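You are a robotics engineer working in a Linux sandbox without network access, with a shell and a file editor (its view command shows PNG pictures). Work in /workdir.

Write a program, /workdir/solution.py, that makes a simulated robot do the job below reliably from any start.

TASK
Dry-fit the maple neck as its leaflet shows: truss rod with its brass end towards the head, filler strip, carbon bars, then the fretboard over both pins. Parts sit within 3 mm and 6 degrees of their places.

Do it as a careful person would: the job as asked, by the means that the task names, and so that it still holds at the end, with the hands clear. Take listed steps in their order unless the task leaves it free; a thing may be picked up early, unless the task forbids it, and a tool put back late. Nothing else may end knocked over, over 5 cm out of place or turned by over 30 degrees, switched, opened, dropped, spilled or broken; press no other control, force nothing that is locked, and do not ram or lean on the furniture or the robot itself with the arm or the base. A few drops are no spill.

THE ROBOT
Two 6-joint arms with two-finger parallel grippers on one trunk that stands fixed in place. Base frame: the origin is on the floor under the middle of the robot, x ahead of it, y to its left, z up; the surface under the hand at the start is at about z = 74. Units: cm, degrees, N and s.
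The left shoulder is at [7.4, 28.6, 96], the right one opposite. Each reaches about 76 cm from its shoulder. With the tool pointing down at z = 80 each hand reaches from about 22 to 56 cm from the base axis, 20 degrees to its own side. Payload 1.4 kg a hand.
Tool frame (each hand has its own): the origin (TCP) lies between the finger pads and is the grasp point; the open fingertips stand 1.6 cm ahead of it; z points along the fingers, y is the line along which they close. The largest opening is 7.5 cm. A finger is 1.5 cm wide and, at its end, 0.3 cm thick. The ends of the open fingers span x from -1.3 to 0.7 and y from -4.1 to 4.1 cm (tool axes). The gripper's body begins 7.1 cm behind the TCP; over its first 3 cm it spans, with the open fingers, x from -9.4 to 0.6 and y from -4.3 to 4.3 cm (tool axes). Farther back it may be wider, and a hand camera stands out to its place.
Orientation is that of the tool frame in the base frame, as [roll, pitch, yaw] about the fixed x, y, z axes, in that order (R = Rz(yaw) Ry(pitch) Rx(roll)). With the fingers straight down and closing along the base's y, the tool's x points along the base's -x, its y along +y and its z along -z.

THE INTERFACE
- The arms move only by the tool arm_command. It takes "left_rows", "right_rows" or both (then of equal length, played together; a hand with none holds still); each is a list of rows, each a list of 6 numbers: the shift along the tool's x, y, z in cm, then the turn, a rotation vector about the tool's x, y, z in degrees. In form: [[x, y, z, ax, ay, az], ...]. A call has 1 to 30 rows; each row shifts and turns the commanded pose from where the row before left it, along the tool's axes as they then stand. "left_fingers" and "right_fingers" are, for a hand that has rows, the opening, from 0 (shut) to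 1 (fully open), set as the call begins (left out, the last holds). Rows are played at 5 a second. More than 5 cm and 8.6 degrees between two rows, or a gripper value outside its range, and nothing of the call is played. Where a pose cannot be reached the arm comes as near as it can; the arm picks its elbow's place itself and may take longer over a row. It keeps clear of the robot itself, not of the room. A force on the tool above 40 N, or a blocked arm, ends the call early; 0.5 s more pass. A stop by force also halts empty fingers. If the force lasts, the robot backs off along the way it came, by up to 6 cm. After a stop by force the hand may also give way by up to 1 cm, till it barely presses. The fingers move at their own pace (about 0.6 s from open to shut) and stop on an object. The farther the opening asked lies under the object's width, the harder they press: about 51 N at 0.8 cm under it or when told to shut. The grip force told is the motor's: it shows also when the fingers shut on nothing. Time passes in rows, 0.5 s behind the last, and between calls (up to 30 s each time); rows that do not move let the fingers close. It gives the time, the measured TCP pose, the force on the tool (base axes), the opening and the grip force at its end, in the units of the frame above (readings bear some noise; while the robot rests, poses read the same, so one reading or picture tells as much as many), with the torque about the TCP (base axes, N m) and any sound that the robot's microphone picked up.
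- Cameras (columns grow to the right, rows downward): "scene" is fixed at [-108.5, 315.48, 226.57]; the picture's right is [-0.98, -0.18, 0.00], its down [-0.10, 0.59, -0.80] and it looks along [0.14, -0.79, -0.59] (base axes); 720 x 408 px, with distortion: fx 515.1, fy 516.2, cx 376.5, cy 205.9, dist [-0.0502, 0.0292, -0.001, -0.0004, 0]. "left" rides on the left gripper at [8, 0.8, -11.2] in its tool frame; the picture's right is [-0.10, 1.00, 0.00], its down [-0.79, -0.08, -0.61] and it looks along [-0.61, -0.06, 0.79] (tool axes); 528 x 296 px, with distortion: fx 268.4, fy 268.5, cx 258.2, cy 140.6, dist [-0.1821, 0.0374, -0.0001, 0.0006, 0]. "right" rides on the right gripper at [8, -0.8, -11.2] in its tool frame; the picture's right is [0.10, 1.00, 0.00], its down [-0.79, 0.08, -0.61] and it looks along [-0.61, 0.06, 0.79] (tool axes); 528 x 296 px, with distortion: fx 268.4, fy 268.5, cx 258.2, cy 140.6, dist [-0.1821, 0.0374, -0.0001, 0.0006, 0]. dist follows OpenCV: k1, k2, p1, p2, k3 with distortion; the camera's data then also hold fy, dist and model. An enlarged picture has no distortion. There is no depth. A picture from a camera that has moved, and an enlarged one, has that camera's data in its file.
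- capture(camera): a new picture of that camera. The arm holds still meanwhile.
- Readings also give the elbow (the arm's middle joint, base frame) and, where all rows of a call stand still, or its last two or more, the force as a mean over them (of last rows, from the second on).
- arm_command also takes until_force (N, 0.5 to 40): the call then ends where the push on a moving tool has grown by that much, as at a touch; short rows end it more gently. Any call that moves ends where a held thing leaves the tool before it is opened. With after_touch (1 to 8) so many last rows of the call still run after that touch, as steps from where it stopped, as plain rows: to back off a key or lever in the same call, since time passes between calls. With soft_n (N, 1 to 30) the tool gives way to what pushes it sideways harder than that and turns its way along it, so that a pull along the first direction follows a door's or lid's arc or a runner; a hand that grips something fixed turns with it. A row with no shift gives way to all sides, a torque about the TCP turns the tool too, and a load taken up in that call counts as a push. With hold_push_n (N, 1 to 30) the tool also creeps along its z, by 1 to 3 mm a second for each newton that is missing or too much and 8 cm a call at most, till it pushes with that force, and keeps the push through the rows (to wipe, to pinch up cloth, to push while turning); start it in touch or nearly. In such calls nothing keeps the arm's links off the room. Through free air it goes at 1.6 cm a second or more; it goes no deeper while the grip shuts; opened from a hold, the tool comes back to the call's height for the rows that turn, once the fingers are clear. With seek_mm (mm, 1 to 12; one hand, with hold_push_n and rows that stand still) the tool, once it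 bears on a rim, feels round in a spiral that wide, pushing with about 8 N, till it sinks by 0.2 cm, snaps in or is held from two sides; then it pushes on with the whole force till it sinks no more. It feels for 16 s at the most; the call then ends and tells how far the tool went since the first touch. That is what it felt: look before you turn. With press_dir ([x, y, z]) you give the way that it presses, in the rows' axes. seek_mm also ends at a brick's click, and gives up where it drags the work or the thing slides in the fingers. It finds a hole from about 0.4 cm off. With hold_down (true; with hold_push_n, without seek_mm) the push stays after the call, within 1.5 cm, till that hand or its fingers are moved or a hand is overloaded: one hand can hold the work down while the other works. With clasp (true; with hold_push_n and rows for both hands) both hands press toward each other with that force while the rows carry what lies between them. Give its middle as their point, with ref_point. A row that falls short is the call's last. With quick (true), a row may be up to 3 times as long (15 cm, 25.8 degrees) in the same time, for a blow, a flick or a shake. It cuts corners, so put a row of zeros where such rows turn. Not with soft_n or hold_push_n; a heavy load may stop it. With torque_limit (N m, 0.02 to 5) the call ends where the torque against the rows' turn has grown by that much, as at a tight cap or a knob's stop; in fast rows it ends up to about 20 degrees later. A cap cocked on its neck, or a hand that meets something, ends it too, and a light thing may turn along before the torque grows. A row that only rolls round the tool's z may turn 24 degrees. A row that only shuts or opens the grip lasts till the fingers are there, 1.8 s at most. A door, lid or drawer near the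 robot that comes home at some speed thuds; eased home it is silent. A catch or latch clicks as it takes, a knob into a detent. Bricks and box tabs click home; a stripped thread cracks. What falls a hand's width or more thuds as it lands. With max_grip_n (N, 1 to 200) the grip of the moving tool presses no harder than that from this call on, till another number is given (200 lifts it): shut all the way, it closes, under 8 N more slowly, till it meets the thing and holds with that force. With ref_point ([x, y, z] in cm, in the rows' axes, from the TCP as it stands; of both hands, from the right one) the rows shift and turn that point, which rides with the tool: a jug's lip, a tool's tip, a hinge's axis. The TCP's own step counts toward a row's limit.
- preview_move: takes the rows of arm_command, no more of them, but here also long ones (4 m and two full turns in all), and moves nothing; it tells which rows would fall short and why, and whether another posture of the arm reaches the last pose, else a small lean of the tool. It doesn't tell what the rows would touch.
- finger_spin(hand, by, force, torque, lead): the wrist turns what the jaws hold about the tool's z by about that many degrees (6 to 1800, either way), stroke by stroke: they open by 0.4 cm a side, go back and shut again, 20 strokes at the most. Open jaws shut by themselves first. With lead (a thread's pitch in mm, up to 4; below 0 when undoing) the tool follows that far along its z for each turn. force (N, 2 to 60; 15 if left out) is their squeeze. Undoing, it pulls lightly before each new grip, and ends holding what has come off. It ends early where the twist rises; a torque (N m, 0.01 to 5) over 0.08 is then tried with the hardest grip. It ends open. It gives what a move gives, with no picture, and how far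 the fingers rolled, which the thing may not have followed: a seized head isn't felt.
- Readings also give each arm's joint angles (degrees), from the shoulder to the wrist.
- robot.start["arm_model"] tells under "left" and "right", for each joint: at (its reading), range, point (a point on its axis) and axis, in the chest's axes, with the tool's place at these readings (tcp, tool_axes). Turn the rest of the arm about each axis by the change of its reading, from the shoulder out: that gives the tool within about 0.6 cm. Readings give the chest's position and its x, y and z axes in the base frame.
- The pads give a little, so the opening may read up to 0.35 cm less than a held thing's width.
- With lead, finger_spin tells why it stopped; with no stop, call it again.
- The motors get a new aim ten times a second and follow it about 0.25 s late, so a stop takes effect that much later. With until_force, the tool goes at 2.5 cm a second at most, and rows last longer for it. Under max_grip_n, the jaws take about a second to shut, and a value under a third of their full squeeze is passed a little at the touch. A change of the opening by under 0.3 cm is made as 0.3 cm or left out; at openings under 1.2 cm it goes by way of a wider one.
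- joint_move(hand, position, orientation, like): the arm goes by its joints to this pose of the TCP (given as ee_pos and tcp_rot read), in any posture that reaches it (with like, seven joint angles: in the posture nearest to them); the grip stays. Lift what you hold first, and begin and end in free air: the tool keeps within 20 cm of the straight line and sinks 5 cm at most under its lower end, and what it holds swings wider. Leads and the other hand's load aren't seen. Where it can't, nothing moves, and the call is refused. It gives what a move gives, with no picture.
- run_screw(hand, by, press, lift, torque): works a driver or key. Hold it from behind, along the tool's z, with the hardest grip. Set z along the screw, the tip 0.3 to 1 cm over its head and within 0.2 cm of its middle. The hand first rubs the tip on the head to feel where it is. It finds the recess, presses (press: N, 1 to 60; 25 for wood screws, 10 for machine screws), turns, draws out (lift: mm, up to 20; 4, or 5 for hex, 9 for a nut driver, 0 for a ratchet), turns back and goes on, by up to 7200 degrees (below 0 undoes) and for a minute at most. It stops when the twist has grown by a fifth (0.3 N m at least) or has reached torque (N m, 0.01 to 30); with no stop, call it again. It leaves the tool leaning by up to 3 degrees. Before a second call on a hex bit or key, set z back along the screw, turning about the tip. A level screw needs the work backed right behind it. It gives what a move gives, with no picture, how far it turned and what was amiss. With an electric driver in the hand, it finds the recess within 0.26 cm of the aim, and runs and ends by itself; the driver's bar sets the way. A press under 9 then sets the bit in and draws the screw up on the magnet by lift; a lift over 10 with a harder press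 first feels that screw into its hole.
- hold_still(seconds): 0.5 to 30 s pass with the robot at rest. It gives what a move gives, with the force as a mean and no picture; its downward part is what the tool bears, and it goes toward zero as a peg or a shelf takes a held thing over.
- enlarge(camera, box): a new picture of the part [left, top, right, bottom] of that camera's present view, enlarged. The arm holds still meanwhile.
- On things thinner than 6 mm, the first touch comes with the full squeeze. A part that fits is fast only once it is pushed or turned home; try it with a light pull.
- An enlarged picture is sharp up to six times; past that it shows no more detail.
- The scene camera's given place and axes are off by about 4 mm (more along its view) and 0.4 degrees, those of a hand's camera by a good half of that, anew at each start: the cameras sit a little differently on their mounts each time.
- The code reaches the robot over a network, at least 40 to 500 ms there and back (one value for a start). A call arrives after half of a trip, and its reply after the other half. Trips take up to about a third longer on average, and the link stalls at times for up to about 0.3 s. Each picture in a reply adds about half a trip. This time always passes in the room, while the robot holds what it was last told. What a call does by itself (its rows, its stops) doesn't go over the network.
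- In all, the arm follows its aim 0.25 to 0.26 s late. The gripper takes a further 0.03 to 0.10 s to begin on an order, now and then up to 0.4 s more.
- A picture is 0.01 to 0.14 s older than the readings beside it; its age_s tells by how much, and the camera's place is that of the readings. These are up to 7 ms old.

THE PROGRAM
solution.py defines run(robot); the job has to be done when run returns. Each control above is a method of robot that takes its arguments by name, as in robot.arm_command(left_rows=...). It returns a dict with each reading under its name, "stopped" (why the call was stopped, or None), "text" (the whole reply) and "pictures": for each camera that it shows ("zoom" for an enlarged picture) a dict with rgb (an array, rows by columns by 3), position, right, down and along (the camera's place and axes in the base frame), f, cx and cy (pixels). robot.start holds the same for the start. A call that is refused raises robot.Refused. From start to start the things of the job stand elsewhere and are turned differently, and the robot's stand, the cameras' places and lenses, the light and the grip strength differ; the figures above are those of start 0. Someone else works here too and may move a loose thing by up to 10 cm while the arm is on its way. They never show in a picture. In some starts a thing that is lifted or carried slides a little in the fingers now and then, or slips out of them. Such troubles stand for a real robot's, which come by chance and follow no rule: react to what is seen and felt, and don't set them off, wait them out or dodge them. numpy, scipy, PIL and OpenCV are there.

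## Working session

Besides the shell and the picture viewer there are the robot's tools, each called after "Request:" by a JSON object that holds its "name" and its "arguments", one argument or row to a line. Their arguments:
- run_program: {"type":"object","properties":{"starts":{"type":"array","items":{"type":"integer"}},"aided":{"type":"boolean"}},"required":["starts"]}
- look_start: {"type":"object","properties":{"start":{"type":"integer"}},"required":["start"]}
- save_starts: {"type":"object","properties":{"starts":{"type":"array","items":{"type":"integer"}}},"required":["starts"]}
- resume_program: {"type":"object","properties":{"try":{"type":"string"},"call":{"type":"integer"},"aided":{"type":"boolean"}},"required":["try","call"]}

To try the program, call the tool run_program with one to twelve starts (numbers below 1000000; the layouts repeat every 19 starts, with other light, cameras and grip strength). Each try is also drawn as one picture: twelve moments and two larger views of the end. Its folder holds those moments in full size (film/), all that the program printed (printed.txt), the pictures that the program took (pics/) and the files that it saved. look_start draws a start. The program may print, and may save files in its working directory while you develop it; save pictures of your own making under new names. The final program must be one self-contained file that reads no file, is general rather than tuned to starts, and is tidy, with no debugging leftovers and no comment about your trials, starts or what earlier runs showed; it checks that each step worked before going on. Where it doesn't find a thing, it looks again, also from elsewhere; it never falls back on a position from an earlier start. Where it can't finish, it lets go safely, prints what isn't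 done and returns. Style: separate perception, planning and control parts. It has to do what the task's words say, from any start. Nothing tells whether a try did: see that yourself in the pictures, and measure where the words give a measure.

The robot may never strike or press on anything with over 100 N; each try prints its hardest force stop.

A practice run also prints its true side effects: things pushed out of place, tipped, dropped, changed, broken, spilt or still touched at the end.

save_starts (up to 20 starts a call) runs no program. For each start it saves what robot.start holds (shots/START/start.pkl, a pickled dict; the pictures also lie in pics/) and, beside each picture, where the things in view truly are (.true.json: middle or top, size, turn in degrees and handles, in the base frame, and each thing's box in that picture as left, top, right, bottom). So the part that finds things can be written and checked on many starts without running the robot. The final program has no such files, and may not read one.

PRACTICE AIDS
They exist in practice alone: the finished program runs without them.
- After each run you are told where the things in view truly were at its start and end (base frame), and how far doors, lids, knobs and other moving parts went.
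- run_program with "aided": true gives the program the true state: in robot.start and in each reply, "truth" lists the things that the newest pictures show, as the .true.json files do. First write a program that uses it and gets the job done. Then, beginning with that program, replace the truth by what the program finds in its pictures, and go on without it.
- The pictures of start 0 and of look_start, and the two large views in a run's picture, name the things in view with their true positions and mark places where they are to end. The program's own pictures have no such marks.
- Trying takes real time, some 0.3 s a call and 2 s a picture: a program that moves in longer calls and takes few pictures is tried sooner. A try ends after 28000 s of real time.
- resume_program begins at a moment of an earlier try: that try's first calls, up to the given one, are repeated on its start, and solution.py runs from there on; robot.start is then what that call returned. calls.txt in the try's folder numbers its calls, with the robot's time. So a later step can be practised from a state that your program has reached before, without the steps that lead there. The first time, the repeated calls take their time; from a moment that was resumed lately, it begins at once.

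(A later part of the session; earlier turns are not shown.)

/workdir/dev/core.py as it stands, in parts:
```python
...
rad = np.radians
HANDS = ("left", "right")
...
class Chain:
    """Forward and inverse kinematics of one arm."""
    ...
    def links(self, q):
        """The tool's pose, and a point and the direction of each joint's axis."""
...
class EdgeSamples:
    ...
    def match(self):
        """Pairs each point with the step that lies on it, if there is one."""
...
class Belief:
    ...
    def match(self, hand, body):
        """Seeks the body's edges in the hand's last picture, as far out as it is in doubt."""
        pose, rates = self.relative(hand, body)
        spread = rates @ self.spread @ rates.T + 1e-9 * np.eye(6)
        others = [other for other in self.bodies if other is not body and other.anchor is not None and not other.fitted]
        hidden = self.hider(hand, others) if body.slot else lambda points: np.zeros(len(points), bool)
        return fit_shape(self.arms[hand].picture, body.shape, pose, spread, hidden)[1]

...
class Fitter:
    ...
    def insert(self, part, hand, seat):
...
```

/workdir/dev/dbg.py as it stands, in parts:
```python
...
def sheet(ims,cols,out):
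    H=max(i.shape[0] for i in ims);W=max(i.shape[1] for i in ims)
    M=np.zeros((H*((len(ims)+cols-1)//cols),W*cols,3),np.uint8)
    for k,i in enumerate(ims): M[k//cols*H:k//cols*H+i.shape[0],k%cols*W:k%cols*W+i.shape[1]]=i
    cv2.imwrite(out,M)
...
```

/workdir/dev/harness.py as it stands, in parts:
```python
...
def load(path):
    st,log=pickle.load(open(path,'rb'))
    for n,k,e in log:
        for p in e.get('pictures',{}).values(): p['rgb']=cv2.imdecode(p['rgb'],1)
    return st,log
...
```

View /workdir/runs/009_start5/film.png

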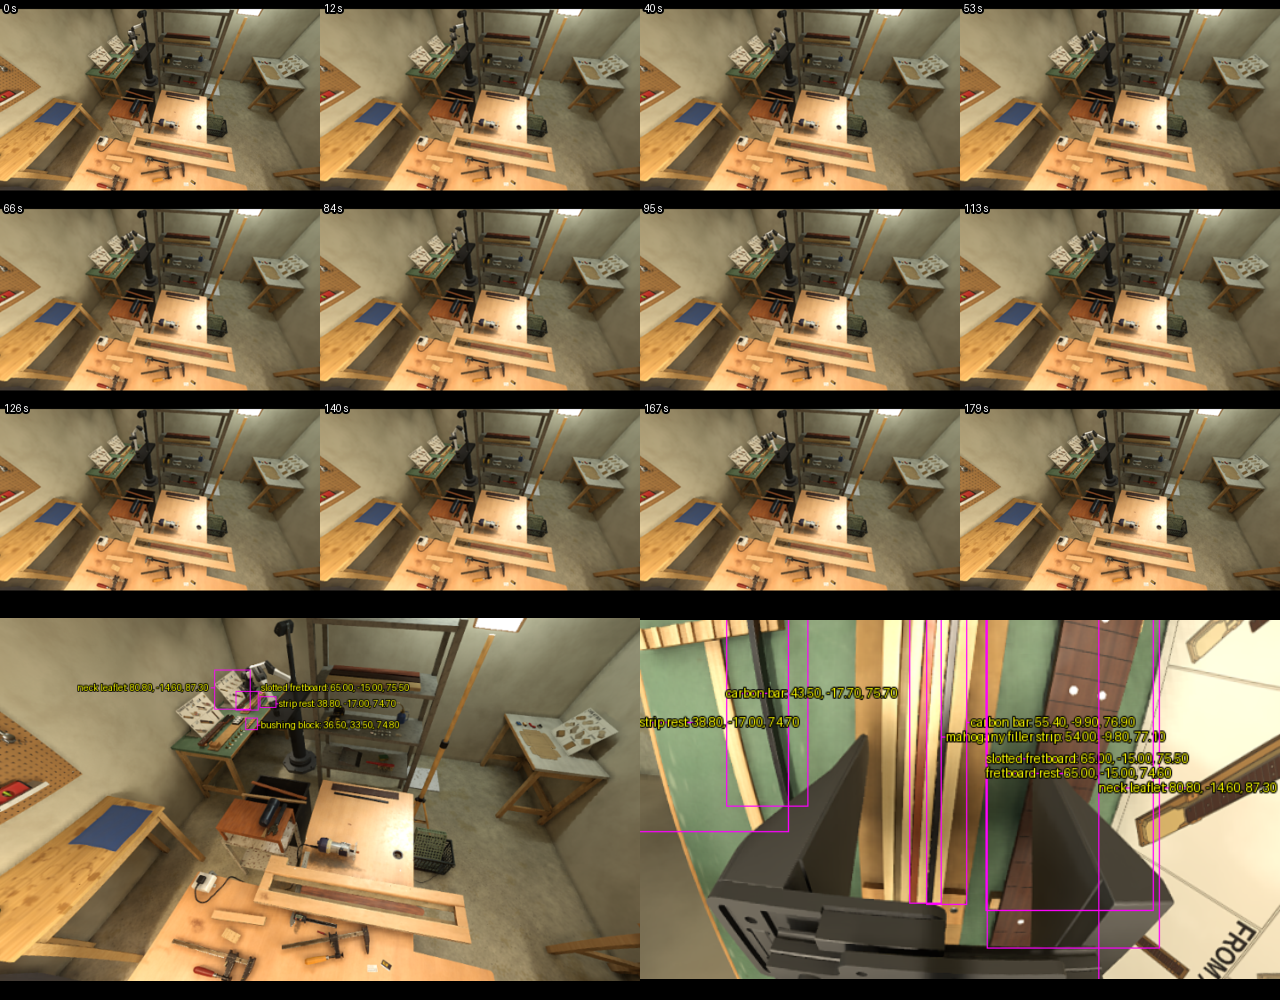

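```bash
cd /workdir && cat runs/009_start5/log.txt | cut -c1-230 | head -150
```

```text
   go l 2s [ 31.2  14.9 101.9] dq [-16.5 -33.5  30.2 -16.4  11.2 -18.1] eq [-0.18  0.01 -0.51  0.49 -0.36 -0.32] e [-0.03  0.03  0.21] F [1.4, -2.3, 1.3] gap 7.51
   pic 1 l z2.8 fing 80/0.99
   pic 2 l z1.0 fing 47/0.99
   go r 5s [ 31.1 -14.9 101.6] dq [ 22.7 -11.1   0.6  -9.4  12.6  20.9] eq [ 0.25 -0.16  0.3  -0.1   0.11 -0.02] e [-0.12  0.03 -0.07] F [2.4, 0.7, 2.0] gap 7.51
   pic 3 r z2.8 fing 80/0.99
   pic 4 r z1.0 fing 50/0.98 |neck [-1.86  2.51 -0.61] [-2.49 -1.49 -2.06] |neck [-1.16  1.3  -1.28] [-1.26  4.85 -2.25] |fing [-0.17 -0.11  0.25] [-0.1   0.    0.15] |fing [ 0.42 -0.08 -0.5 ] [-0.16  0.01  0.16]
   go l 12s [28.   2.9 93.2] dq [ 21.6  11.1   9.  -23.1   1.9 -10.8] eq [ 0.26  0.2   0.43 -0.44  0.23  0.01] e [-0.1  -0.03 -0.29] F [0.0, 0.8, 2.7] gap 7.51
   pic 5 l z1.0 neck 205/0.96 |neck [-0.38 -0.09 -0.32] [-0.28 -0.17 -0.73]
   go r 15s [ 32.7 -24.7  97.4] dq [-23.1  10.2  -1.8   6.2 -11.  -22.5] eq [ 0.02  0.07  0.21  0.   -0.02 -0.09] e [-0.09 -0.01 -0.12] F [-2.9, 0.6, -2.4] gap 7.51
   pic 6 r z1.0 neck 192/0.97 rod 118/0.82 stri 114/0.95 bar 102/0.98 bar 94/0.89 |neck [-0.63  0.21 -0.78] [-0.09 -0.5  -0.32] |rod [-0.22  0.31 -0.1 ] [ 0.21 -0.17 -0.35] |rod [-0.01 -0.13 -0.11] [0.29 0.06 0.21] |stri [ 0.46  0
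[ 14.8] truss rod right [ 40.97 -17.56  76.13] grip [-0.99  0.    0.12]
   go l 29s [32.   1.9 87.3] dq [ -1.6   8.8   5.1 -16.2   8.1  12. ] eq [-0.19  0.02 -0.02  0.01 -0.06  0.29] e [ 0.08  0.05 -0.01] F [-0.7, -0.1, 1.2] gap 7.51
   go r 33s [ 40.1 -17.7  83. ] dq [ -0.4  23.1   6.6 -23.8  -7.9  82.4] eq [-0.22  0.26 -0.32  0.64 -0.07 -0.2 ] e [-0.09 -0.13 -0.02] F [-0.8, 0.9, 1.3] gap 7.51
   pic 7 l z1.0 neck 188/0.88 rod 114/0.94 |rod [0.03 0.19 0.01] [ 0.06 -0.02 -0.05]
   pic 8 l z3.6 rod 162/0.82
   pic 9 r z1.0 neck 168/1.00 rod 51/0.95 |neck [0.23 0.48 0.01] [-0.07  0.09 -0.39] |rod [ 0.01 -0.13  0.11] [-0.08  0.07  0.01]
[ 33.3] see True True True
   go r 36s [ 40.6 -17.9  78.6] dq [-0.5  5.6  2.6 -8.9 -0.1 -0.1] eq [-0.05  0.22 -0.11  0.12  0.13 -0.09] e [-0.03 -0.07 -0.1 ] F [2.3, -0.1, 1.2] gap 2.41
   pic 10 r z2.4 rod 64/1.00
   go r 38s [ 40.6 -17.8  77.2] dq [ 0.3  1.8  0.8 -2.7 -0.1 -0. ] eq [ 0.04 -0.    0.12 -0.06  0.18 -0.05] e [-0.06 -0.04 -0.06] F [-1.3, -0.8, 0.9] gap 2.41
   pic 11 r z2.3 rod 65/1.00
[ 38.3] grasp miss [ 0.07  0.08 -0.08]
[ 40.0] gap 0.52
   pic 12 r z2.2 rod 55/1.00
   go r 43s [ 40.4 -17.8  82.6] dq [ 0.  -7.6 -3.9 11.6 -0.   0. ] eq [-0.    0.74  0.08  0.03  0.09 -0.07] e [-0.23 -0.07 -0.48] F [0.3, 0.1, -3.3] gap 0.52
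   pic 13 r z2.2 rod 54/1.00
   pic 14 l z1.0 neck 161/0.97 rod 104/0.93 |rod [-0.04  0.03 -0.01] [ 0.42 -0.   -0.13]
   pic 15 l z4.1 neck 128/1.00 rod 165/0.86 |neck [-0.02  0.11  0.13] [-0.37 -0.04  0.01]
[ 42.9] see True True True
[ 42.9] truss rod in hand [0.13 0.02 0.02] [-0.5   0.11 -0.05]
   go l 46s [47.3  7.7 90.4] dq [-22.1  12.8 -25.    6.8 -11.5 -20. ] eq [ 0.01 -0.08  0.03  0.31  0.35  0.08] e [-0.07  0.15  0.01] F [-4.1, 2.4, -0.1] gap 7.51
   pic 16 l z1.0 neck 278/0.93 |neck [ 0.07 -0.13 -0.21] [-0.5   0.06 -0.21]
   go r 49s [ 53.7 -12.2  83.4] dq [  4.5  30.6 -57.3  25.7   1.9  11.4] eq [ 0.16  0.51 -0.37  0.61  0.45  0.26] e [-0.19 -0.04 -0.32] F [-5.5, -1.7, -1.2] gap 0.52
   pic 17 r z1.0 neck 78/1.00 rod 22/1.00
   go r 51s [ 53.8 -12.4  80.6] dq [-0.1  0.8  4.6 -6.1 -0.4 -0.3] eq [-0.17  0.5  -0.52  0.61  0.22 -0.2 ] e [-0.08 -0.23 -0.23] F [-0.3, 0.2, -0.3] gap 0.52
   pic 18 r z2.2 neck 210/1.00 rod 55/1.00 |neck [ 0.13  0.12 -0.08] [ 0.   -0.02 -0.25]
   pic 19 l z2.6 neck 268/1.00 rod 173/0.90 |neck [-0.04  0.18 -0.07] [-0.31 -0.13 -0.13]
[ 50.8] hover (np.True_, np.True_) [ 0.47 -0.17  0.26  0.45 -0.11  0.98  0.44 -0.05  1.7 ]
   go r 52s [ 53.8 -12.4  80.2] dq [ 0.1 -0.6  0.6 -0.6  0.1  0.2] eq [ 0.14  0.38  0.25 -0.05  0.53  0.1 ] e [-0.2  -0.08 -0.49] F [0.5, -0.1, -2.7] gap 0.52
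   pic 20 r z2.2 neck 216/1.00 rod 54/1.00
   pic 21 l z2.6 neck 270/0.99 rod 153/0.93
[ 52.5] hover (np.True_, np.True_) [ 0.64 -0.04 -0.3   0.62 -0.11  0.62  0.6  -0.17  1.54]
   go r 54s [ 53.8 -12.2  80.2] dq [ 0.2 -0.1  0.6 -1.  -0.1  0. ] eq [ 0.01 -0.06 -0.05  0.54  0.15  0.1 ] e [-0.16 -0.08  0.05] F [4.0, 0.2, -1.3] gap 0.52
   pic 22 r z2.2 neck 216/1.00 rod 55/1.00
   pic 23 l z2.6 neck 290/0.99 rod 148/0.91
[ 54.3] press (np.True_, np.True_) [ 0.53  0.07 -0.36  0.51 -0.02  0.52  0.49 -0.11  1.39]
   go r 59s [ 53.8 -12.1  79.5] dq [ 0.2 -0.5  1.  -1.   0.1 -0.1] eq [ 0.08  0.25  0.83 -0.66  0.37  0.24] e [-0.19 -0.08 -0.61] F [5.4, 1.0, -1.5] gap 0.52
   pic 24 r z2.2 neck 219/1.00 rod 56/1.00
   pic 25 l z2.7 neck 351/0.99 rod 89/1.00
[ 59.1] swept (np.True_, np.True_) [ 0.47  0.02 -1.12  0.45 -0.07 -0.16  0.43 -0.16  0.81]
   go r 61s [ 53.9 -11.5  79.9] dq [ 0.6 -0.4 -0.5  0.2 -0.3  0.3] eq [ 0.04  0.42 -0.58  0.59  0.11  0.05] e [-0.07 -0.02 -0.13] F [-2.9, -1.1, -2.2] gap 0.52
   pic 26 r z2.2 neck 218/1.00 rod 56/1.00
   pic 27 l z2.6 neck 325/0.99 rod 125/0.97
[ 61.3] slid (np.True_, np.True_) [-0.11  0.02 -0.61 -0.13  0.03  0.27 -0.15  0.03  1.15]
   go r 66s [ 54.  -11.8  79. ] dq [-0.7 -0.7  4.  -4.3 -2.2 -0.6] eq [-0.19  0.06 -0.14  0.31  0.37  0.09] e [ 0.03 -0.28 -0.04] F [-5.0, -0.6, 0.2] gap 0.52
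   pic 28 r z2.2 neck 218/1.00 rod 56/1.00
   pic 29 l z2.6 neck 358/0.99 rod 112/1.00
[ 66.0] down -0.60 (np.True_, np.True_) [-0.14  0.07 -0.71 -0.14  0.05 -0.59 -0.14  0.03 -0.48]
   go r 71s [ 54.1 -11.8  84.5] dq [-0.  -3.2 -7.6 10.9  0.  -0. ] eq [-0.02  0.65 -0.22 -0.22  0.05 -0.04] e [ 0.06 -0.02 -0.46] F [1.4, 0.0, -1.4] gap 2.0
   pic 30 r z1.0 neck 209/1.00
   pic 31 l z3.8 neck 366/1.00 rod 105/0.15
   pic 32 l z3.4 neck 366/0.91 rod 105/0.52
[ 72.2] filler strip right [ 35.31 -18.25  75.74] grip [-0.98  0.    0.21]
   go l 76s [26.5 -0.1 86.9] dq [ 31.6 -13.8  26.4  -3.2  14.7  29.4] eq [ 0.21 -0.14  0.37 -0.5  -0.04 -0.15] e [-0.12 -0.07 -0.05] F [1.7, -1.8, -0.7] gap 7.51
   go r 79s [ 34.7 -18.6  82.9] dq [ -6.6 -39.   73.1 -31.2  -5.5 -13.7] eq [-0.25  0.1  -0.15  0.01  0.1  -0.15] e [ 0.12 -0.15 -0.01] F [3.6, 1.5, -1.0] gap 7.51
   pic 33 l z1.0 neck 146/0.68 stri 101/0.92 |stri [ 0.22  0.05 -0.08] [0.17 0.23 0.16]
   pic 34 l z3.6 stri 144/0.97
   pic 35 r z1.0 neck 175/0.99 stri 52/1.00 |stri [ 0.08 -0.23  0.03] [ 0.    0.02 -0.13]
[ 78.9] see True True True
   go r 82s [ 34.4 -19.   78.4] dq [ -0.5   6.3   4.  -10.4  -0.1  -0.6] eq [-0.24 -0.02  0.2   0.01 -0.18 -0.35] e [-0.13 -0.09 -0.02] F [0.2, 1.9, 1.9] gap 2.35
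   pic 36 r z2.5 stri 65/1.00
   go r 84s [ 34.5 -18.9  76.9] dq [ 0.3  2.6  0.5 -3.2  0.3  0.4] eq [ 0.09 -0.13  0.22 -0.06 -0.01  0.19] e [-0.1   0.04  0.01] F [0.1, -1.5, 2.1] gap 2.35
   pic 37 r z2.3 stri 65/1.00
[ 84.0] grasp miss [-0.02  0.05  0.02]
[ 85.8] gap 0.49
   pic 38 r z2.3 stri 53/1.00
   go r 89s [ 34.6 -18.8  82.9] dq [ 0.  -9.7 -3.7 13.5  0.   0. ] eq [-0.03 -0.07 -0.12 -0.1   0.05 -0.15] e [ 0.13 -0.02  0.07] F [1.2, -0.8, -1.9] gap 0.49
   pic 39 r z2.3 stri 53/1.00
   pic 40 l z1.0 neck 148/0.54 stri 82/0.88 |stri [-0.08  0.09  0.08] [ 0.44  0.02 -0.01]
   pic 41 l z4.2 stri 148/0.99
[ 88.7] see True True True
[ 88.7] filler strip in hand [ 0.02 -0.01 -0.06] [-0.35 -0.1   0.02]
   go l 92s [47.5  7.6 89.7] dq [-31.8  15.6 -27.9   4.  -14.8 -28.6] eq [-0.03  0.11 -0.14  0.54  0.13  0.22] e [-0.11  0.12 -0.08] F [-4.0, 1.8, -0.5] gap 7.51
   pic 42 l z1.0 neck 291/0.92
   go r 95s [ 54.  -10.9  83.6] dq [  7.2  41.3 -72.3  29.2   2.2  14.1] eq [-0.03 -0.27  0.07 -0.07  0.03 -0.13] e [ 0.06 -0.02  0.2 ] F [-6.9, -1.3, 0.0] gap 0.49
   pic 43 r z1.0 neck 90/1.00 stri 21/1.00
   go r 98s [ 53.9 -10.7  80.6] dq [ 0.2  1.8  3.7 -5.2 -0.   0.1] eq [ 0.1  -0.01 -0.34  0.35  0.02  0.09] e [0.   0.09 0.15] F [-1.0, -0.1, 2.1] gap 0.49
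   pic 44 r z2.3 neck 215/1.00 stri 53/1.00
   pic 45 l z2.6 neck 318/1.00 stri 161/0.89
[ 97.5] hover (np.True_, np.True_) [0.17 0.16 0.74 0.16 0.12 1.38 0.15 0.09 2.03]
   go r 99s [ 54.  -10.9  80.5] dq [-0.2 -0.   0.4 -0.1  0.1 -0.2] eq [-0.1  -0.07 -0.16  0.09 -0.05 -0.06] e [ 0.08 -0.05  0.14] F [-0.6, 0.1, 0.8] gap 0.49
   pic 46 r z2.2 neck 215/1.00 stri 53/1.00
   pic 47 l z2.6 neck 314/1.00 stri 162/0.89
[ 99.3] hover (np.True_, np.True_) [0.3  0.09 0.66 0.29 0.1  1.3  0.28 0.12 1.95]
   go r 102s [ 54.  -10.8  79.9] dq [ 0.1  0.7  0.3 -0.6  0.5  0.2] eq [ 0.16 -0.47  0.49 -0.41 -0.14  0.2 ] e [0.   0.18 0.21] F [-0.1, -0.8, 0.9] gap 0.49
   pic 48 r z2.2 neck 213/1.00 stri 54/1.00
   pic 49 l z2.6 neck 299/1.00 stri 165/1.00 |stri [-0.3   0.    0.02] [0.2  0.08 0.04]
[101.5] press (np.True_, np.True_) [-0.05  0.25 -0.   -0.06  0.2   0.71 -0.07  0.15  1.42]
   go r 106s [ 54.2 -11.1  80. ] dq [-0.3  0.4 -0.4  0.9  0.2 -0.5] eq [-0.14 -0.18 -0.29 -0.09 -0.49 -0.  ] e [0.24 0.07 0.35] F [2.1, -0.2, 0.6] gap 0.49
   pic 50 r z2.2 neck 216/1.00 stri 56/1.00 |neck [0.09 0.13 0.06] [ 0.16  0.04 -0.17]
   pic 51 l z2.6 neck 297/0.99 stri 163/1.00 |stri [-0.12  0.    0.03] [ 0.01  0.39 -0.  ]
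[106.5] swept (np.True_, np.True_) [0.08 0.26 0.33 0.08 0.25 0.8  0.07 0.25 1.26]
   go r 108s [ 54.  -11.1  79.6] dq [ 0.4  0.3 -0.   0.3  0.8  0.4] eq [-0.1  -0.51  0.93 -0.41 -0.32  0.09] e [-0.13 -0.04  0.06] F [-2.1, -1.1, 2.3] gap 0.49
   pic 52 r z2.2 neck 215/1.00 stri 55/1.00 |neck [-0.17 -0.14 -0.07] [-0.17 -0.04  0.26]
   pic 53 l z2.6 neck 307/1.00 stri 159/0.99
[108.5] slid (np.True_, np.True_) [ 0.25  0.32 -0.01  0.24  0.12  0.54  0.23 -0.07  1.09]
   go r 113s [ 54.1 -10.9  79.1] dq [-0.   1.  -0.1 -0.6 -0.9 -0.6] eq [-0.21 -0.01 -0.35  0.07 -0.34  0.18] e [ 0.21 -0.05  0.21] F [4.8, 0.9, 0.3] gap 0.49
   pic 54 r z2.2 neck 218/1.00 stri 55/1.00 |neck [0.11 0.14 0.07] [ 0.16  0.05 -0.25]
   pic 55 l z2.6 neck 333/1.00 stri 134/0.99
[113.1] down -0.14 (np.True_, np.True_) [-0.17  0.2  -0.05 -0.17  0.18  0.02 -0.17  0.15  0.09]
   go r 118s [ 54.2 -10.8  84.7] dq [-0.  -3.  -7.9 11.  -0.  -0. ] eq [ 0.02  0.76 -0.52  0.   -0.06  0.17] e [ 0.07  0.05 -0.41] F [0.0, 0.6, -2.2] gap 2.0
   pic 56 r z1.0 neck 207/1.00
   pic 57 l z3.8 neck 390/0.99 stri 102/0.54
   pic 58 l z3.4 neck 390/0.91 stri 86/0.80 |stri [ 0.08 -0.12 -0.03] [0.52 0.37 0.06]
[119.8] first carbon bar right [ 38.32 -17.82  76.16] grip [-0.98  0.    0.21]
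   go l 124s [29.7 -1.8 87.4] dq [ 28.4 -10.5  20.3  -2.9  13.2  25.1] eq [ 0.17  0.3  -0.23 -0.21 -0.03  0.33] e [-0.02 -0.25 -0.06] F [1.8, -3.2, -1.1] gap 7.51
   go r 126s [ 37.6 -18.   83.3] dq [ -6.3 -36.9  68.8 -30.   -1.3 -13.6] eq [ 0.1  -0.01 -0.09  0.08 -0.08  0.25] e [0.03 0.08 0.05] F [3.6, 0.5, -0.7] gap 7.51
   pic 59 l z1.0 neck 170/0.81 bar 99/0.87 |neck [ 0.19 -0.09  0.07] [ 0.14 -0.26 -0.2 ] |bar [-0.11 -0.16 -0.  ] [ 0.11 -0.01 -0.43]
   pic 60 l z3.5 bar 149/0.84
   pic 61 r z1.0 neck 180/1.00 bar 51/0.98
[126.2] see True True True
   go r 129s [ 37.4 -18.2  78.8] dq [-0.   5.8  4.1 -9.8  0.2  0.4] eq [-0.21 -0.28  0.19 -0.11  0.03  0.12] e [ 0.05 -0.12  0.08] F [-0.6, 1.2, 2.0] gap 2.44
   pic 62 r z2.4 bar 64/1.00
   go r 131s [ 37.1 -18.1  77.1] dq [ 0.2  2.6  0.6 -2.7 -0.  -0.1] eq [ 0.13 -0.11  0.46 -0.13  0.17  0.07] e [-0.26 -0.01 -0.1 ] F [-1.1, -0.9, 1.2] gap 2.44
   pic 63 r z2.2 bar 65/1.00
[131.3] grasp miss [ 0.02 -0.11 -0.11]
   go r 133s [ 37.1 -18.1  77.1] dq [ 0.   0.  -0.4  0.4 -0.1 -0.2] eq [ 0.04 -0.11  0.41 -0.17  0.17  0.16] e [-0.18 -0.05 -0.09] F [-0.4, -0.6, 0.7] gap 2.44
   pic 64 r z2.2 bar 65/1.00
[132.7] grasp miss [ 0.03 -0.11 -0.11]
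   go r 134s [ 37.1 -18.   77.1] dq [ 0.   0.  -0.4  0.3 -0.1 -0.2] eq [ 0.18 -0.04  0.34 -0.13 -0.02  0.13] e [-0.21  0.08 -0.07] F [-2.1, -0.5, 0.4] gap 2.44
   pic 65 r z2.3 bar 65/1.00
[134.2] grasp miss [-0.13 -0.13 -0.13]
   go r 136s [ 37.3 -18.1  77.2] dq [-0.2 -0.1 -0.3  0.3  0.1 -0.2] eq [-0.12 -0.05  0.05 -0.02  0.09 -0.12] e [ 0.01 -0.09  0.  ] F [-0.1, 0.2, -1.2] gap 2.44
   pic 66 r z2.2 bar 65/1.00
[135.9] grasp miss [ 0.04  0.05 -0.02]
[137.6] gap 0.38
   pic 67 r z2.2 bar 54/1.00
   go r 140s [ 37.5 -18.1  83.1] dq [ 0.  -8.7 -3.8 12.5  0.   0. ] eq [-0.1   0.27 -0.14 -0.14  0.06 -0.15] e [ 0.1  -0.06 -0.1 ] F [0.2, 1.2, -0.9] gap 0.38
   pic 68 r z2.2 bar 53/1.00
   pic 69 l z1.0 neck 163/0.84 bar 85/0.86
   pic 70 l z4.1 neck 77/1.00 bar 153/0.96 |bar [-0.01  0.03 -0.04] [ 0.69 -0.15 -0.1 ]
[140.5] see True True True
[140.5] first carbon bar in hand [0.12 0.04 0.02] [-0.51  0.02  0.  ]
   go r 146s [ 27.  -27.9  96.9] dq [ -2.4 -26.6  -4.6  32.4  12.2 -86.5] eq [-0.05 -0.32 -0.02 -1.27 -0.44  0.89] e [0.52 0.22 0.01] F [2.3, 1.6, -1.7] gap 0.38
   go l 149s [48.8  5.6 90.5] dq [-27.1  14.5 -27.9   6.  -13.  -24.7] eq [-0.36 -0.25  0.09  0.38 -0.29 -0.57] e [-0.02  0.32  0.09] F [-3.7, 1.4, -0.6] gap 7.51
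   pic 71 l z1.0 neck 272/0.92
   go r 154s [ 55.4 -10.8  83.9] dq [  8.7  69.6 -73.2   2.8  -9.4  98.4] eq [ 0.13  0.83 -1.82  1.21  0.04  0.15] e [0.02 0.12 0.07] F [-10.3, -3.4, -0.5] gap 0.38
   pic 72 r z1.0 neck 96/1.00 bar 22/0.98
   go r 156s [ 55.7 -11.   81.4] dq [-0.1 -0.2  7.3 -7.2 -0.  -0. ] eq [-0.11 -0.52 -0.3   0.13  0.08  0.09] e [ 0.26 -0.06  0.59] F [4.3, 1.0, 0.0] gap 0.38
   pic 73 r z2.2 neck 216/1.00 bar 56/1.00 |neck [ 0.12  0.09 -0.03] [ 0.07 -0.03 -0.14]
```

```bash
cd /workdir && cat runs/009_start1/log.txt | cut -c1-250 | head -48; cat runs/009_start0/log.txt | cut -c1-250 | head -14; cat > dev/sh.py <<'E'
import sys,cv2; sys.path.insert(0,'/workdir/dev')
from dbg import sheet
d=sys.argv[1]; d=d if d.startswith('v/') else f'runs/{d}/dbg'
ns=[]
for a in sys.argv[2:]:
    if '-' in a: x,y=a.split('-'); ns+=list(range(int(x),int(y)+1))
    else: ns.append(int(a))
ims=[cv2.imread(f'/workdir/{d}/{n:03d}.jpg') for n in ns]
sheet([i for i in ims if i is not None],2 if len(ns)<=4 else 3,'/workdir/v/s.png')
E
python3 dev/sh.py 009_start1 5-13
```

```text
   go l 3s [ 31.2  15.  101.8] dq [-20.5 -42.   43.8 -21.2  11.5 -22.1] eq [-0.19 -0.06 -0.09  0.16 -0.14 -0.33] e [-0.01  0.1   0.06] F [2.8, -2.0, 2.5] gap 7.51
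   pic 1 l z2.8 fing 80/0.93
   pic 2 l z1.0 fing 48/0.98
   go r 7s [ 31.1 -14.9 101.8] dq [ 54.2 -15.2   5.4  -9.8  11.1  52. ] eq [ 0.1  -0.33  0.19 -0.11  0.04  0.34] e [-0.07  0.03  0.07] F [1.3, -0.1, 0.7] gap 7.51
   pic 3 r z2.8 fing 79/0.96
   pic 4 r z1.0 fing 49/0.96 |neck [-2.18  0.41  0.11] [-0.86  0.41  0.63] |neck [-0.21 -0.67  0.08] [-0.03 -0.88  3.04]
   go l 16s [21.6 -4.6 92.5] dq [ 36.6   8.2  17.8 -41.3   3.1  -8.5] eq [ 0.13  0.49 -0.09  0.08  0.12  0.02] e [-0.05 -0.01 -0.26] F [0.7, -0.1, 1.5] gap 7.51
   pic 5 l z1.0 neck 205/0.94 |neck [ 0.64 -0.69 -0.53] [ 0.32 -0.93 -0.14]
   TEXT clock: 18.8 left_ee_pos: [21.53, -4.59, 92.46] left_tcp_rot: [-178.2, 37.8, 138.1] left_ft_force: [0.3, -0.1, 1.7] left_torque: [0.01, 0.07, 0.0] left_finger_ga
   go r 19s [ 16.1 -25.6  98.2] dq [-21.8 -35.4  30.5  20.8  -7.2  25. ] eq [ 2.24  3.32 -3.82 -2.17  1.16 -3.27] e [1.96 0.34 1.14] F [1.9, 2.2, 1.9] gap 7.51
   pic 6 r z1.0 neck 175/1.00 rod 106/0.56 stri 68/0.97 bar 87/0.72 bar 81/0.29 |neck [-0.13  0.54 -0.21] [ 1.2   0.06 -0.2 ] |rod [ 1.11  0.11 -0.07] [ 0.16 -0.05  0.34] |stri [-0.13  0.39 -0.01] [ 0.06 -0.01  0.6 ] |stri [ 0.26 -0.35  0.06] [ 0.15 
[ 18.8] truss rod right [ 30.89 -19.3   76.14] grip [ 1.   -0.    0.03]
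   go l 26s [40.7 -0.9 88.9] dq [-32.7  24.4 -25.    6.6 -35.1 -52.8] eq [ 0.08 -0.04  0.37 -0.24  0.17  0.16] e [-0.1   0.04 -0.15] F [-4.1, 1.5, -0.6] gap 7.51
   go r 31s [ 32.6 -17.3  85.1] dq [ 13.1  56.4 -11.5 -37.1  -4.9 -69.7] eq [ 2.74  1.54 -5.69  3.29  1.28 -2.31] e [1.44 1.7  1.34] F [-2.9, -2.9, 0.2] gap 7.51
   pic 7 l z1.0 neck 130/1.00 rod 112/0.91 |neck [-0.13 -0.2  -0.55] [-0.78 -0.16  0.13]
   pic 8 l z3.9 rod 170/0.81
   pic 9 r z1.0 neck 134/1.00 rod 54/0.99 |neck [ 0.22  0.11 -0.51] [-0.57 -0.22 -0.16] |rod [ 0.06 -0.12  0.12] [-0.08  0.21  0.24]
[ 30.7] see True True True
   go r 35s [ 32.6 -17.5  80.3] dq [ -3.    5.5   9.5 -13.4  -1.5   1.9] eq [ 2.32  0.53 -5.33  3.67  1.1  -1.97] e [1.6  1.61 1.46] F [-1.2, 0.8, 1.3] gap 2.41
   pic 10 r z3.1 rod 65/1.00 |rod [0.01 0.16 0.02] [ 0.07  0.09 -0.1 ]
   go r 39s [ 32.8 -17.6  78.8] dq [-2.7  1.9  6.  -6.9 -0.9  1.7] eq [ 2.29  0.65 -5.73  4.07  1.07 -1.78] e [1.74 1.69 1.45] F [0.0, 0.1, 1.0] gap 2.41
   pic 11 r z2.9 rod 66/1.00
[ 38.9] grasp miss [-2.4  -0.08  1.46]
   go r 42s [ 32.9 -17.5  78.8] dq [-2.4 -0.5  5.6 -4.1 -1.   1.6] eq [ 2.27  0.64 -5.54  3.58  0.94 -1.8 ] e [1.8  1.75 1.37] F [2.0, 1.7, -0.1] gap 2.41
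   pic 12 r z2.9 rod 65/1.00
[ 42.2] grasp miss [-2.46 -0.06  1.39]
   go r 46s [ 32.9 -17.5  78.8] dq [-2.3 -0.4  5.4 -3.5 -0.9  1.7] eq [ 2.25  0.62 -5.52  3.6   0.93 -1.8 ] e [1.79 1.73 1.37] F [3.1, 0.9, 0.2] gap 2.41
   pic 13 r z2.9 rod 65/1.00
[ 45.5] grasp miss [-2.45 -0.05  1.39]
   go r 49s [ 32.9 -17.5  78.8] dq [-2.3 -0.4  5.3 -3.6 -0.9  1.7] eq [ 2.22  0.59 -5.51  3.62  0.93 -1.72] e [1.78 1.72 1.38] F [2.3, 1.8, -0.9] gap 2.41
   pic 14 r z2.9 rod 64/1.00
[ 48.8] grasp miss [-2.43 -0.05  1.4 ]
   go r 52s [ 32.9 -17.5  78.8] dq [-2.3 -0.4  5.3 -3.6 -0.9  1.7] eq [ 2.22  0.57 -5.5   3.64  0.92 -1.71] e [1.77 1.72 1.39] F [2.7, 1.7, 0.4] gap 2.41
   pic 15 r z2.9 rod 64/1.00
[ 52.1] grasp miss [-2.42 -0.05  1.41]
[ 54.2] gap 0.0
   pic 16 r z3.1 rod 65/0.60
   go r 58s [ 34.5 -16.5  86. ] dq [ 0.  -7.5 -5.1 12.6  0.   0. ] eq [ 0.13  1.7  -5.6   2.8   0.07 -0.02] e [1.69 0.98 1.19] F [0.4, -1.1, -1.3] gap 0.0
   pic 17 r z3.1 rod 63/0.35
   pic 18 l z1.0 neck 98/0.99 rod 98/0.52
   pic 19 l z3.4 neck 187/1.00 rod 162/0.53
[ 57.5] see False False False
[ 57.5] truss rod in hand [-2.38 -0.01  1.43] [-0.07  0.88  0.09]
   go l 61s [48.1 -0.1 95.6] dq [ -9.7  13.9 -35.6  26.8 -17.5 -21.3] eq [-0.01 -0.37  0.3   0.22 -0.1   0.05] e [-0.18  0.07  0.13] F [-8.0, 1.4, -2.9] gap 7.51
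   pic 20 l z1.0 neck 142/1.00 |neck [-0.28  0.05  0.13] [0.29 0.3  0.19]
   go r 64s [ 41.1 -27.5  86.8] dq [-22.9   4.3  -3.3   2.    0.1 -20.4] eq [ 4.    1.87 -7.32  3.82  0.75 -0.63] e [2.32 2.45 1.77] F [-4.4, -0.6, -0.7] gap 0.0
   pic 21 r z1.0 neck 92/1.00 rod 23/0.48 |neck [0.09 0.28 0.04] [0.51 0.26 0.04]
   go r 68s [ 41.4 -27.6  84. ] dq [ -4.3   1.2  10.2 -10.   -0.3   0.4] eq [ 4.03  1.58 -7.62  4.47  0.32 -0.38] e [2.47 2.62 1.9 ] F [-0.6, 0.5, 0.5] gap 0.0
   go l 2s [ 31.1  15.  101.7] dq [-10.3 -21.2  18.1 -16.2  12.6 -11.9] eq [ 0.08  0.05 -0.08  0.25  0.21 -0.04] e [-0.05  0.06  0.  ] F [2.0, -1.7, 1.1] gap 7.5
   pic 1 l z2.8 fing 80/0.99
   pic 2 l z1.0 fing 46/1.00
   go r 4s [ 31.1 -14.9 101.6] dq [ 20.3 -14.5   4.4 -10.5  12.6  18.4] eq [0.12 0.08 0.18 0.01 0.1  0.28] e [-0.07  0.01 -0.13] F [2.0, 0.8, 0.1] gap 7.5
   pic 3 r z2.8 fing 80/0.99
   pic 4 r z1.0 fing 47/1.00 neck 264/0.97 |neck [ 1.71  0.76 -0.4 ] [-1.15 -1.62 -1.05] |neck [ 1.4  -0.35 -1.41] [-4.03 -3.11 -2.69] |fing [-0.19  0.14  0.28] [ 0.05  0.02 -0.2 ] |fing [-0.07  0.09  0.32] [ 0.04  0.08 -0.05]
   go l 11s [23.6  7.  96.9] dq [15.1  9.6  0.2  4.2 -8.7 16.9] eq [-0.32  0.05  0.33 -0.53 -0.13 -0.03] e [ 0.15  0.02 -0.17] F [0.8, 1.8, 0.2] gap 7.5
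   pic 5 l z1.0 neck 174/0.87 |neck [ 0.01 -0.34 -0.36] [-0.01 -0.19 -0.13]
   go r 14s [ 24.2 -14.3  96.2] dq [ 4.2  3.7  7.9  6.6 -6.7  9.1] eq [-0.06  0.37 -0.2  -0.17 -0.13 -0.07] e [ 0.12  0.11 -0.07] F [0.2, 0.0, 1.9] gap 7.5
   pic 6 r z1.0 neck 190/1.00 rod 122/0.65 stri 72/0.91 bar 106/0.92 bar 99/0.89 |neck [0.13 0.04 0.12] [-0.19 -0.44 -0.04] |rod [-0.02  0.26 -0.03] [ 0.15 -0.06 -1.18] |rod [-0.19  0.19  0.17] [-0.41 -0.04  0.06] |stri [-0.26  0.04  0.01] [-0.05  0.
[ 13.5] truss rod left [31.25 -9.72 76.12] grip [-0.99  0.   -0.14]
   TEXT clock: 31.6 left_ee_pos: [23.45, 6.97, 96.8] left_tcp_rot: [-177.7, 6.5, -179.8] left_ft_force: [-0.7, 0.8, -0.1] left_torque: [0.01, -0.04, 0.01] left_finger_g
   go r 32s [ 23.2 -23.9  91.9] dq [-38.2 -42.6  49.3 -32.9 -11.5 -49.9] eq [ 16.08  17.86 -20.79  14.19   5.02  21.18] e [1.29 5.13 4.97] F [1.9, 2.3, 2.4] gap 7.5
   go r 32s [ 23.2 -23.9  91.9] dq [-13.5  22.8 -27.8  26.    2.1  -5.6] eq [ 13.51 -22.78  27.82 -26.02  -2.07   5.59] e [-2.37  5.15 -5.42] F [1.9, 2.3, 2.4] gap 7.5
```

View /workdir/v/s.png

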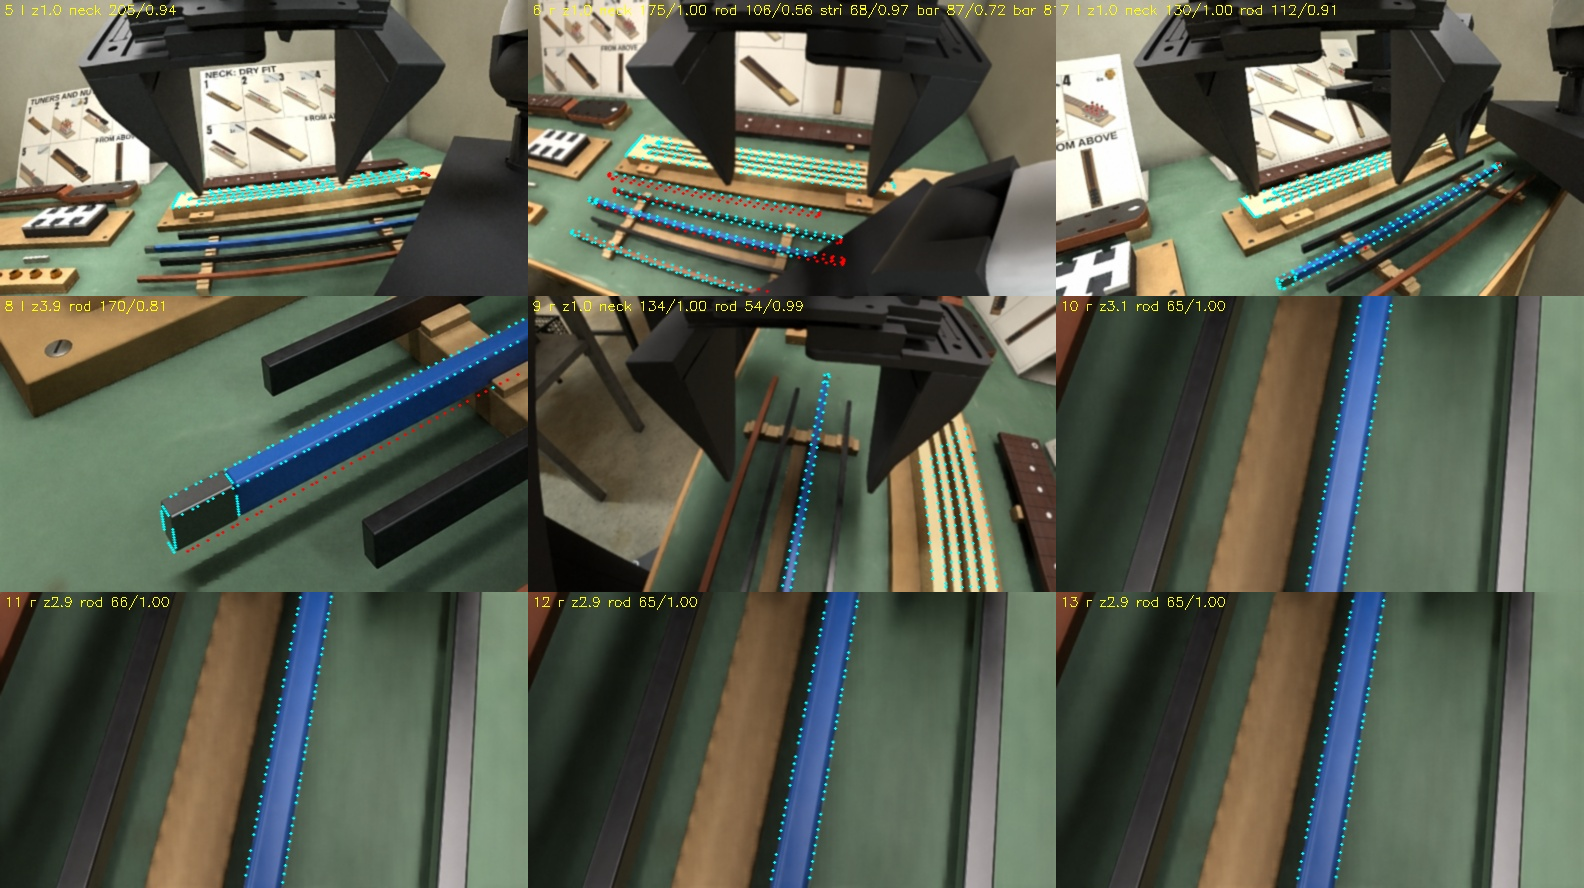

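```bash
cd /workdir && cat > dev/tx.py <<'E'
import sys,pickle,re
st,log=pickle.load(open(f'/workdir/runs/{sys.argv[1]}/rec.pkl','rb'))
for i,(n,k,e) in enumerate(log):
    if n in('capture','enlarge'): continue
    t=[l for l in e['text'].split('\n') if not re.match(r'(left|right)_\w+( angles)?:|chest|clock',l)]
    if len(sys.argv)>2 and str(i) in sys.argv[2:]: print(i,e['text'],{a:b for a,b in e.items() if a not in('text','pictures','truth')})
    elif any(t): print(i,e['clock'],' | '.join(t)[:400])
E
python3 dev/tx.py 009_start1 | head -20; python3 dev/tx.py 009_start0 | tail -3; python3 dev/tx.py 009_start5 | head; python3 dev/tx.py 009_start0 11 | tail -20
```

```text
0 2.9 left joints allow a turn about the tool's z of: [160.0, -90.0]
3 7.3 right joints allow a turn about the tool's z of: [90.0, -160.0]
6 15.7 left joints allow a turn about the tool's z of: [140.0, -90.0]
8 18.8 right hand out of reach, approached as far as the arm can: row 9 (row 9: the arm would meet the robot's body; short by 0.7 cm and 2.0 degrees) | right joints allow a turn about the tool's z of: [0.0, -160.0]
10 26.1 left joints allow a turn about the tool's z of: [90.0, -150.0]
11 30.7 right joints allow a turn about the tool's z of: [140.0, -20.0]
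15 35.2 right joints allow a turn about the tool's z of: [140.0, -20.0]
17 38.9 right joints allow a turn about the tool's z of: [140.0, -30.0]
19 42.2 right joints allow a turn about the tool's z of: [140.0, -20.0]
21 45.5 left_mean force: [-3.28, 1.61, -0.41] | right_mean force: [2.06, 1.49, -0.86] | right joints allow a turn about the tool's z of: [140.0, -20.0]
23 48.8 left_mean force: [-2.91, 1.38, -0.43] | right_mean force: [2.09, 1.44, -0.57] | right joints allow a turn about the tool's z of: [140.0, -20.0]
25 52.1 left_mean force: [-2.81, 1.23, -0.19] | right_mean force: [1.96, 1.65, -0.69] | right joints allow a turn about the tool's z of: [140.0, -20.0]
27 54.2 left_mean force: [-2.77, 1.44, -0.18] | right_mean force: [0.85, 0.68, -0.71] | right joints allow a turn about the tool's z of: [140.0, -20.0]
29 57.5 right joints allow a turn about the tool's z of: [140.0, -100.0]
33 61.3 left joints allow a turn about the tool's z of: [60.0, -170.0]
35 64.2 right joints allow a turn about the tool's z of: [160.0, -70.0]
37 67.5 right joints allow a turn about the tool's z of: [160.0, -80.0]
40 71.9 right joints allow a turn about the tool's z of: [160.0, -80.0]
43 76.5 right joints allow a turn about the tool's z of: [160.0, -80.0]
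46 84.3 right joints allow a turn about the tool's z of: [160.0, -80.0]
6 11.4 left joints allow a turn about the tool's z of: [180.0, -70.0]
8 13.5 right joints allow a turn about the tool's z of: [70.0, -50.0]
10 31.6 right hand out of reach, approached as far as the arm can: row 5 (row 5: the arm would meet the robot's body; short by 2.0 cm and 4.0 degrees) | right joints allow a turn about the tool's z of: [110.0, 0.0]
0 2.4 left joints allow a turn about the tool's z of: [160.0, -90.0]
3 4.9 right joints allow a turn about the tool's z of: [90.0, -160.0]
6 12.4 left joints allow a turn about the tool's z of: [140.0, -100.0]
8 14.8 right joints allow a turn about the tool's z of: [110.0, -130.0]
10 28.8 left joints allow a turn about the tool's z of: [160.0, -80.0]
11 33.3 right joints allow a turn about the tool's z of: [20.0, -220.0]
15 36.2 right joints allow a turn about the tool's z of: [20.0, -220.0]
17 38.3 right joints allow a turn about the tool's z of: [20.0, -220.0]
19 40.0 left_mean force: [-0.57, 0.17, 1.92] | right_mean force: [-0.35, -0.38, 1.84] | right joints allow a turn about the tool's z of: [20.0, -220.0]
21 42.9 right joints allow a turn about the tool's z of: [20.0, -220.0]
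0 2.0 left joints allow a turn about the tool's z of: [160.0, -90.0]
3 4.5 right joints allow a turn about the tool's z of: [90.0, -160.0]
6 11.4 left joints allow a turn about the tool's z of: [180.0, -70.0]
8 13.5 right joints allow a turn about the tool's z of: [70.0, -50.0]
10 31.6 right hand out of reach, approached as far as the arm can: row 5 (row 5: the arm would meet the robot's body; short by 2.0 cm and 4.0 degrees) | right joints allow a turn about the tool's z of: [110.0, 0.0]
```

```bash
cd /workdir && cat > /tmp/a.py <<'E'
import sys; sys.path.insert(0,'/workdir/dev')
from core import *
import pickle
np.set_printoptions(suppress=True,precision=3,linewidth=150)
for s in (0,5):
  st=pickle.load(open(f'shots/{s}/start.pkl','rb'))
  for h in HANDS:
    c=Chain(st,h)
    T,p,a=c.links(rad([0,0,90,0,90,0]))
    print(s,h,st['chest position']); print(np.c_[p,a]); print(T[:3]); 
  print(np.degrees(c.low),np.degrees(c.high),c.reach,c.wrist)
E
python3 /tmp/a.py | head -46
```

```text
0 left [-0.01, -0.02, 96.01]
[[  6.002  29.978  91.92    0.      0.     -1.   ]
 [  8.004  29.976  96.01    0.      1.      0.   ]
 [  8.002  29.97  122.415   0.      1.     -0.   ]
 [ 32.499  29.961 128.412   0.      1.     -0.   ]
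 [ 39.896  29.968 132.365  -0.     -0.      1.   ]
 [ 43.431  29.968 128.414  -1.      0.     -0.   ]]
[[  0.      0.      1.     56.528]
 [  0.      1.     -0.     29.958]
 [ -1.      0.      0.    124.008]]
0 right [-0.01, -0.02, 96.01]
[[  5.978 -30.022  91.92    0.      0.      1.   ]
 [  7.979 -30.024  96.01    0.      1.      0.   ]
 [  7.975 -30.02  122.408   0.      1.      0.   ]
 [ 32.479 -30.033 128.413   0.      1.      0.   ]
 [ 39.884 -30.03  132.364  -0.      0.     -1.   ]
 [ 43.409 -30.033 128.413   1.     -0.      0.   ]]
[[  0.      0.      1.     56.517]
 [ -0.      1.     -0.    -30.04 ]
 [ -1.     -0.      0.    124.013]]
[-145.  -85.   14.  -85.    5. -115.] [170. 115. 172.  85. 175. 115.] 60.020112752286536 [ -8.249   0.896 -16.633]
5 left [-0.01, -0.01, 96.0]
[[  6.002  29.988  91.91    0.      0.     -1.   ]
 [  8.003  29.983  96.      0.      1.      0.   ]
 [  8.002  29.982 122.396   0.      1.     -0.   ]
 [ 32.508  29.978 128.395   0.      1.     -0.   ]
 [ 39.909  29.977 132.342   0.     -0.      1.   ]
 [ 43.439  29.971 128.393  -1.      0.      0.   ]]
[[ -0.      0.      1.     56.533]
 [ -0.      1.     -0.     29.971]
 [ -1.     -0.     -0.    123.99 ]]
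5 right [-0.01, -0.01, 96.0]
[[  5.978 -30.012  91.91    0.      0.      1.   ]
 [  7.982 -30.013  96.      0.      1.      0.   ]
 [  7.975 -30.015 122.4     0.      1.      0.   ]
 [ 32.473 -30.022 128.399   0.      1.     -0.   ]
 [ 39.87  -30.025 132.358   0.     -0.     -1.   ]
 [ 43.403 -30.033 128.403   1.     -0.      0.   ]]
[[  0.      0.      1.     56.505]
 [ -0.      1.     -0.    -30.038]
 [ -1.     -0.      0.    124.004]]
[-145.  -85.   14.  -85.    5. -115.] [170. 115. 172.  85. 175. 115.] 60.01143734656607 [ -8.288   0.725 -16.634]
```

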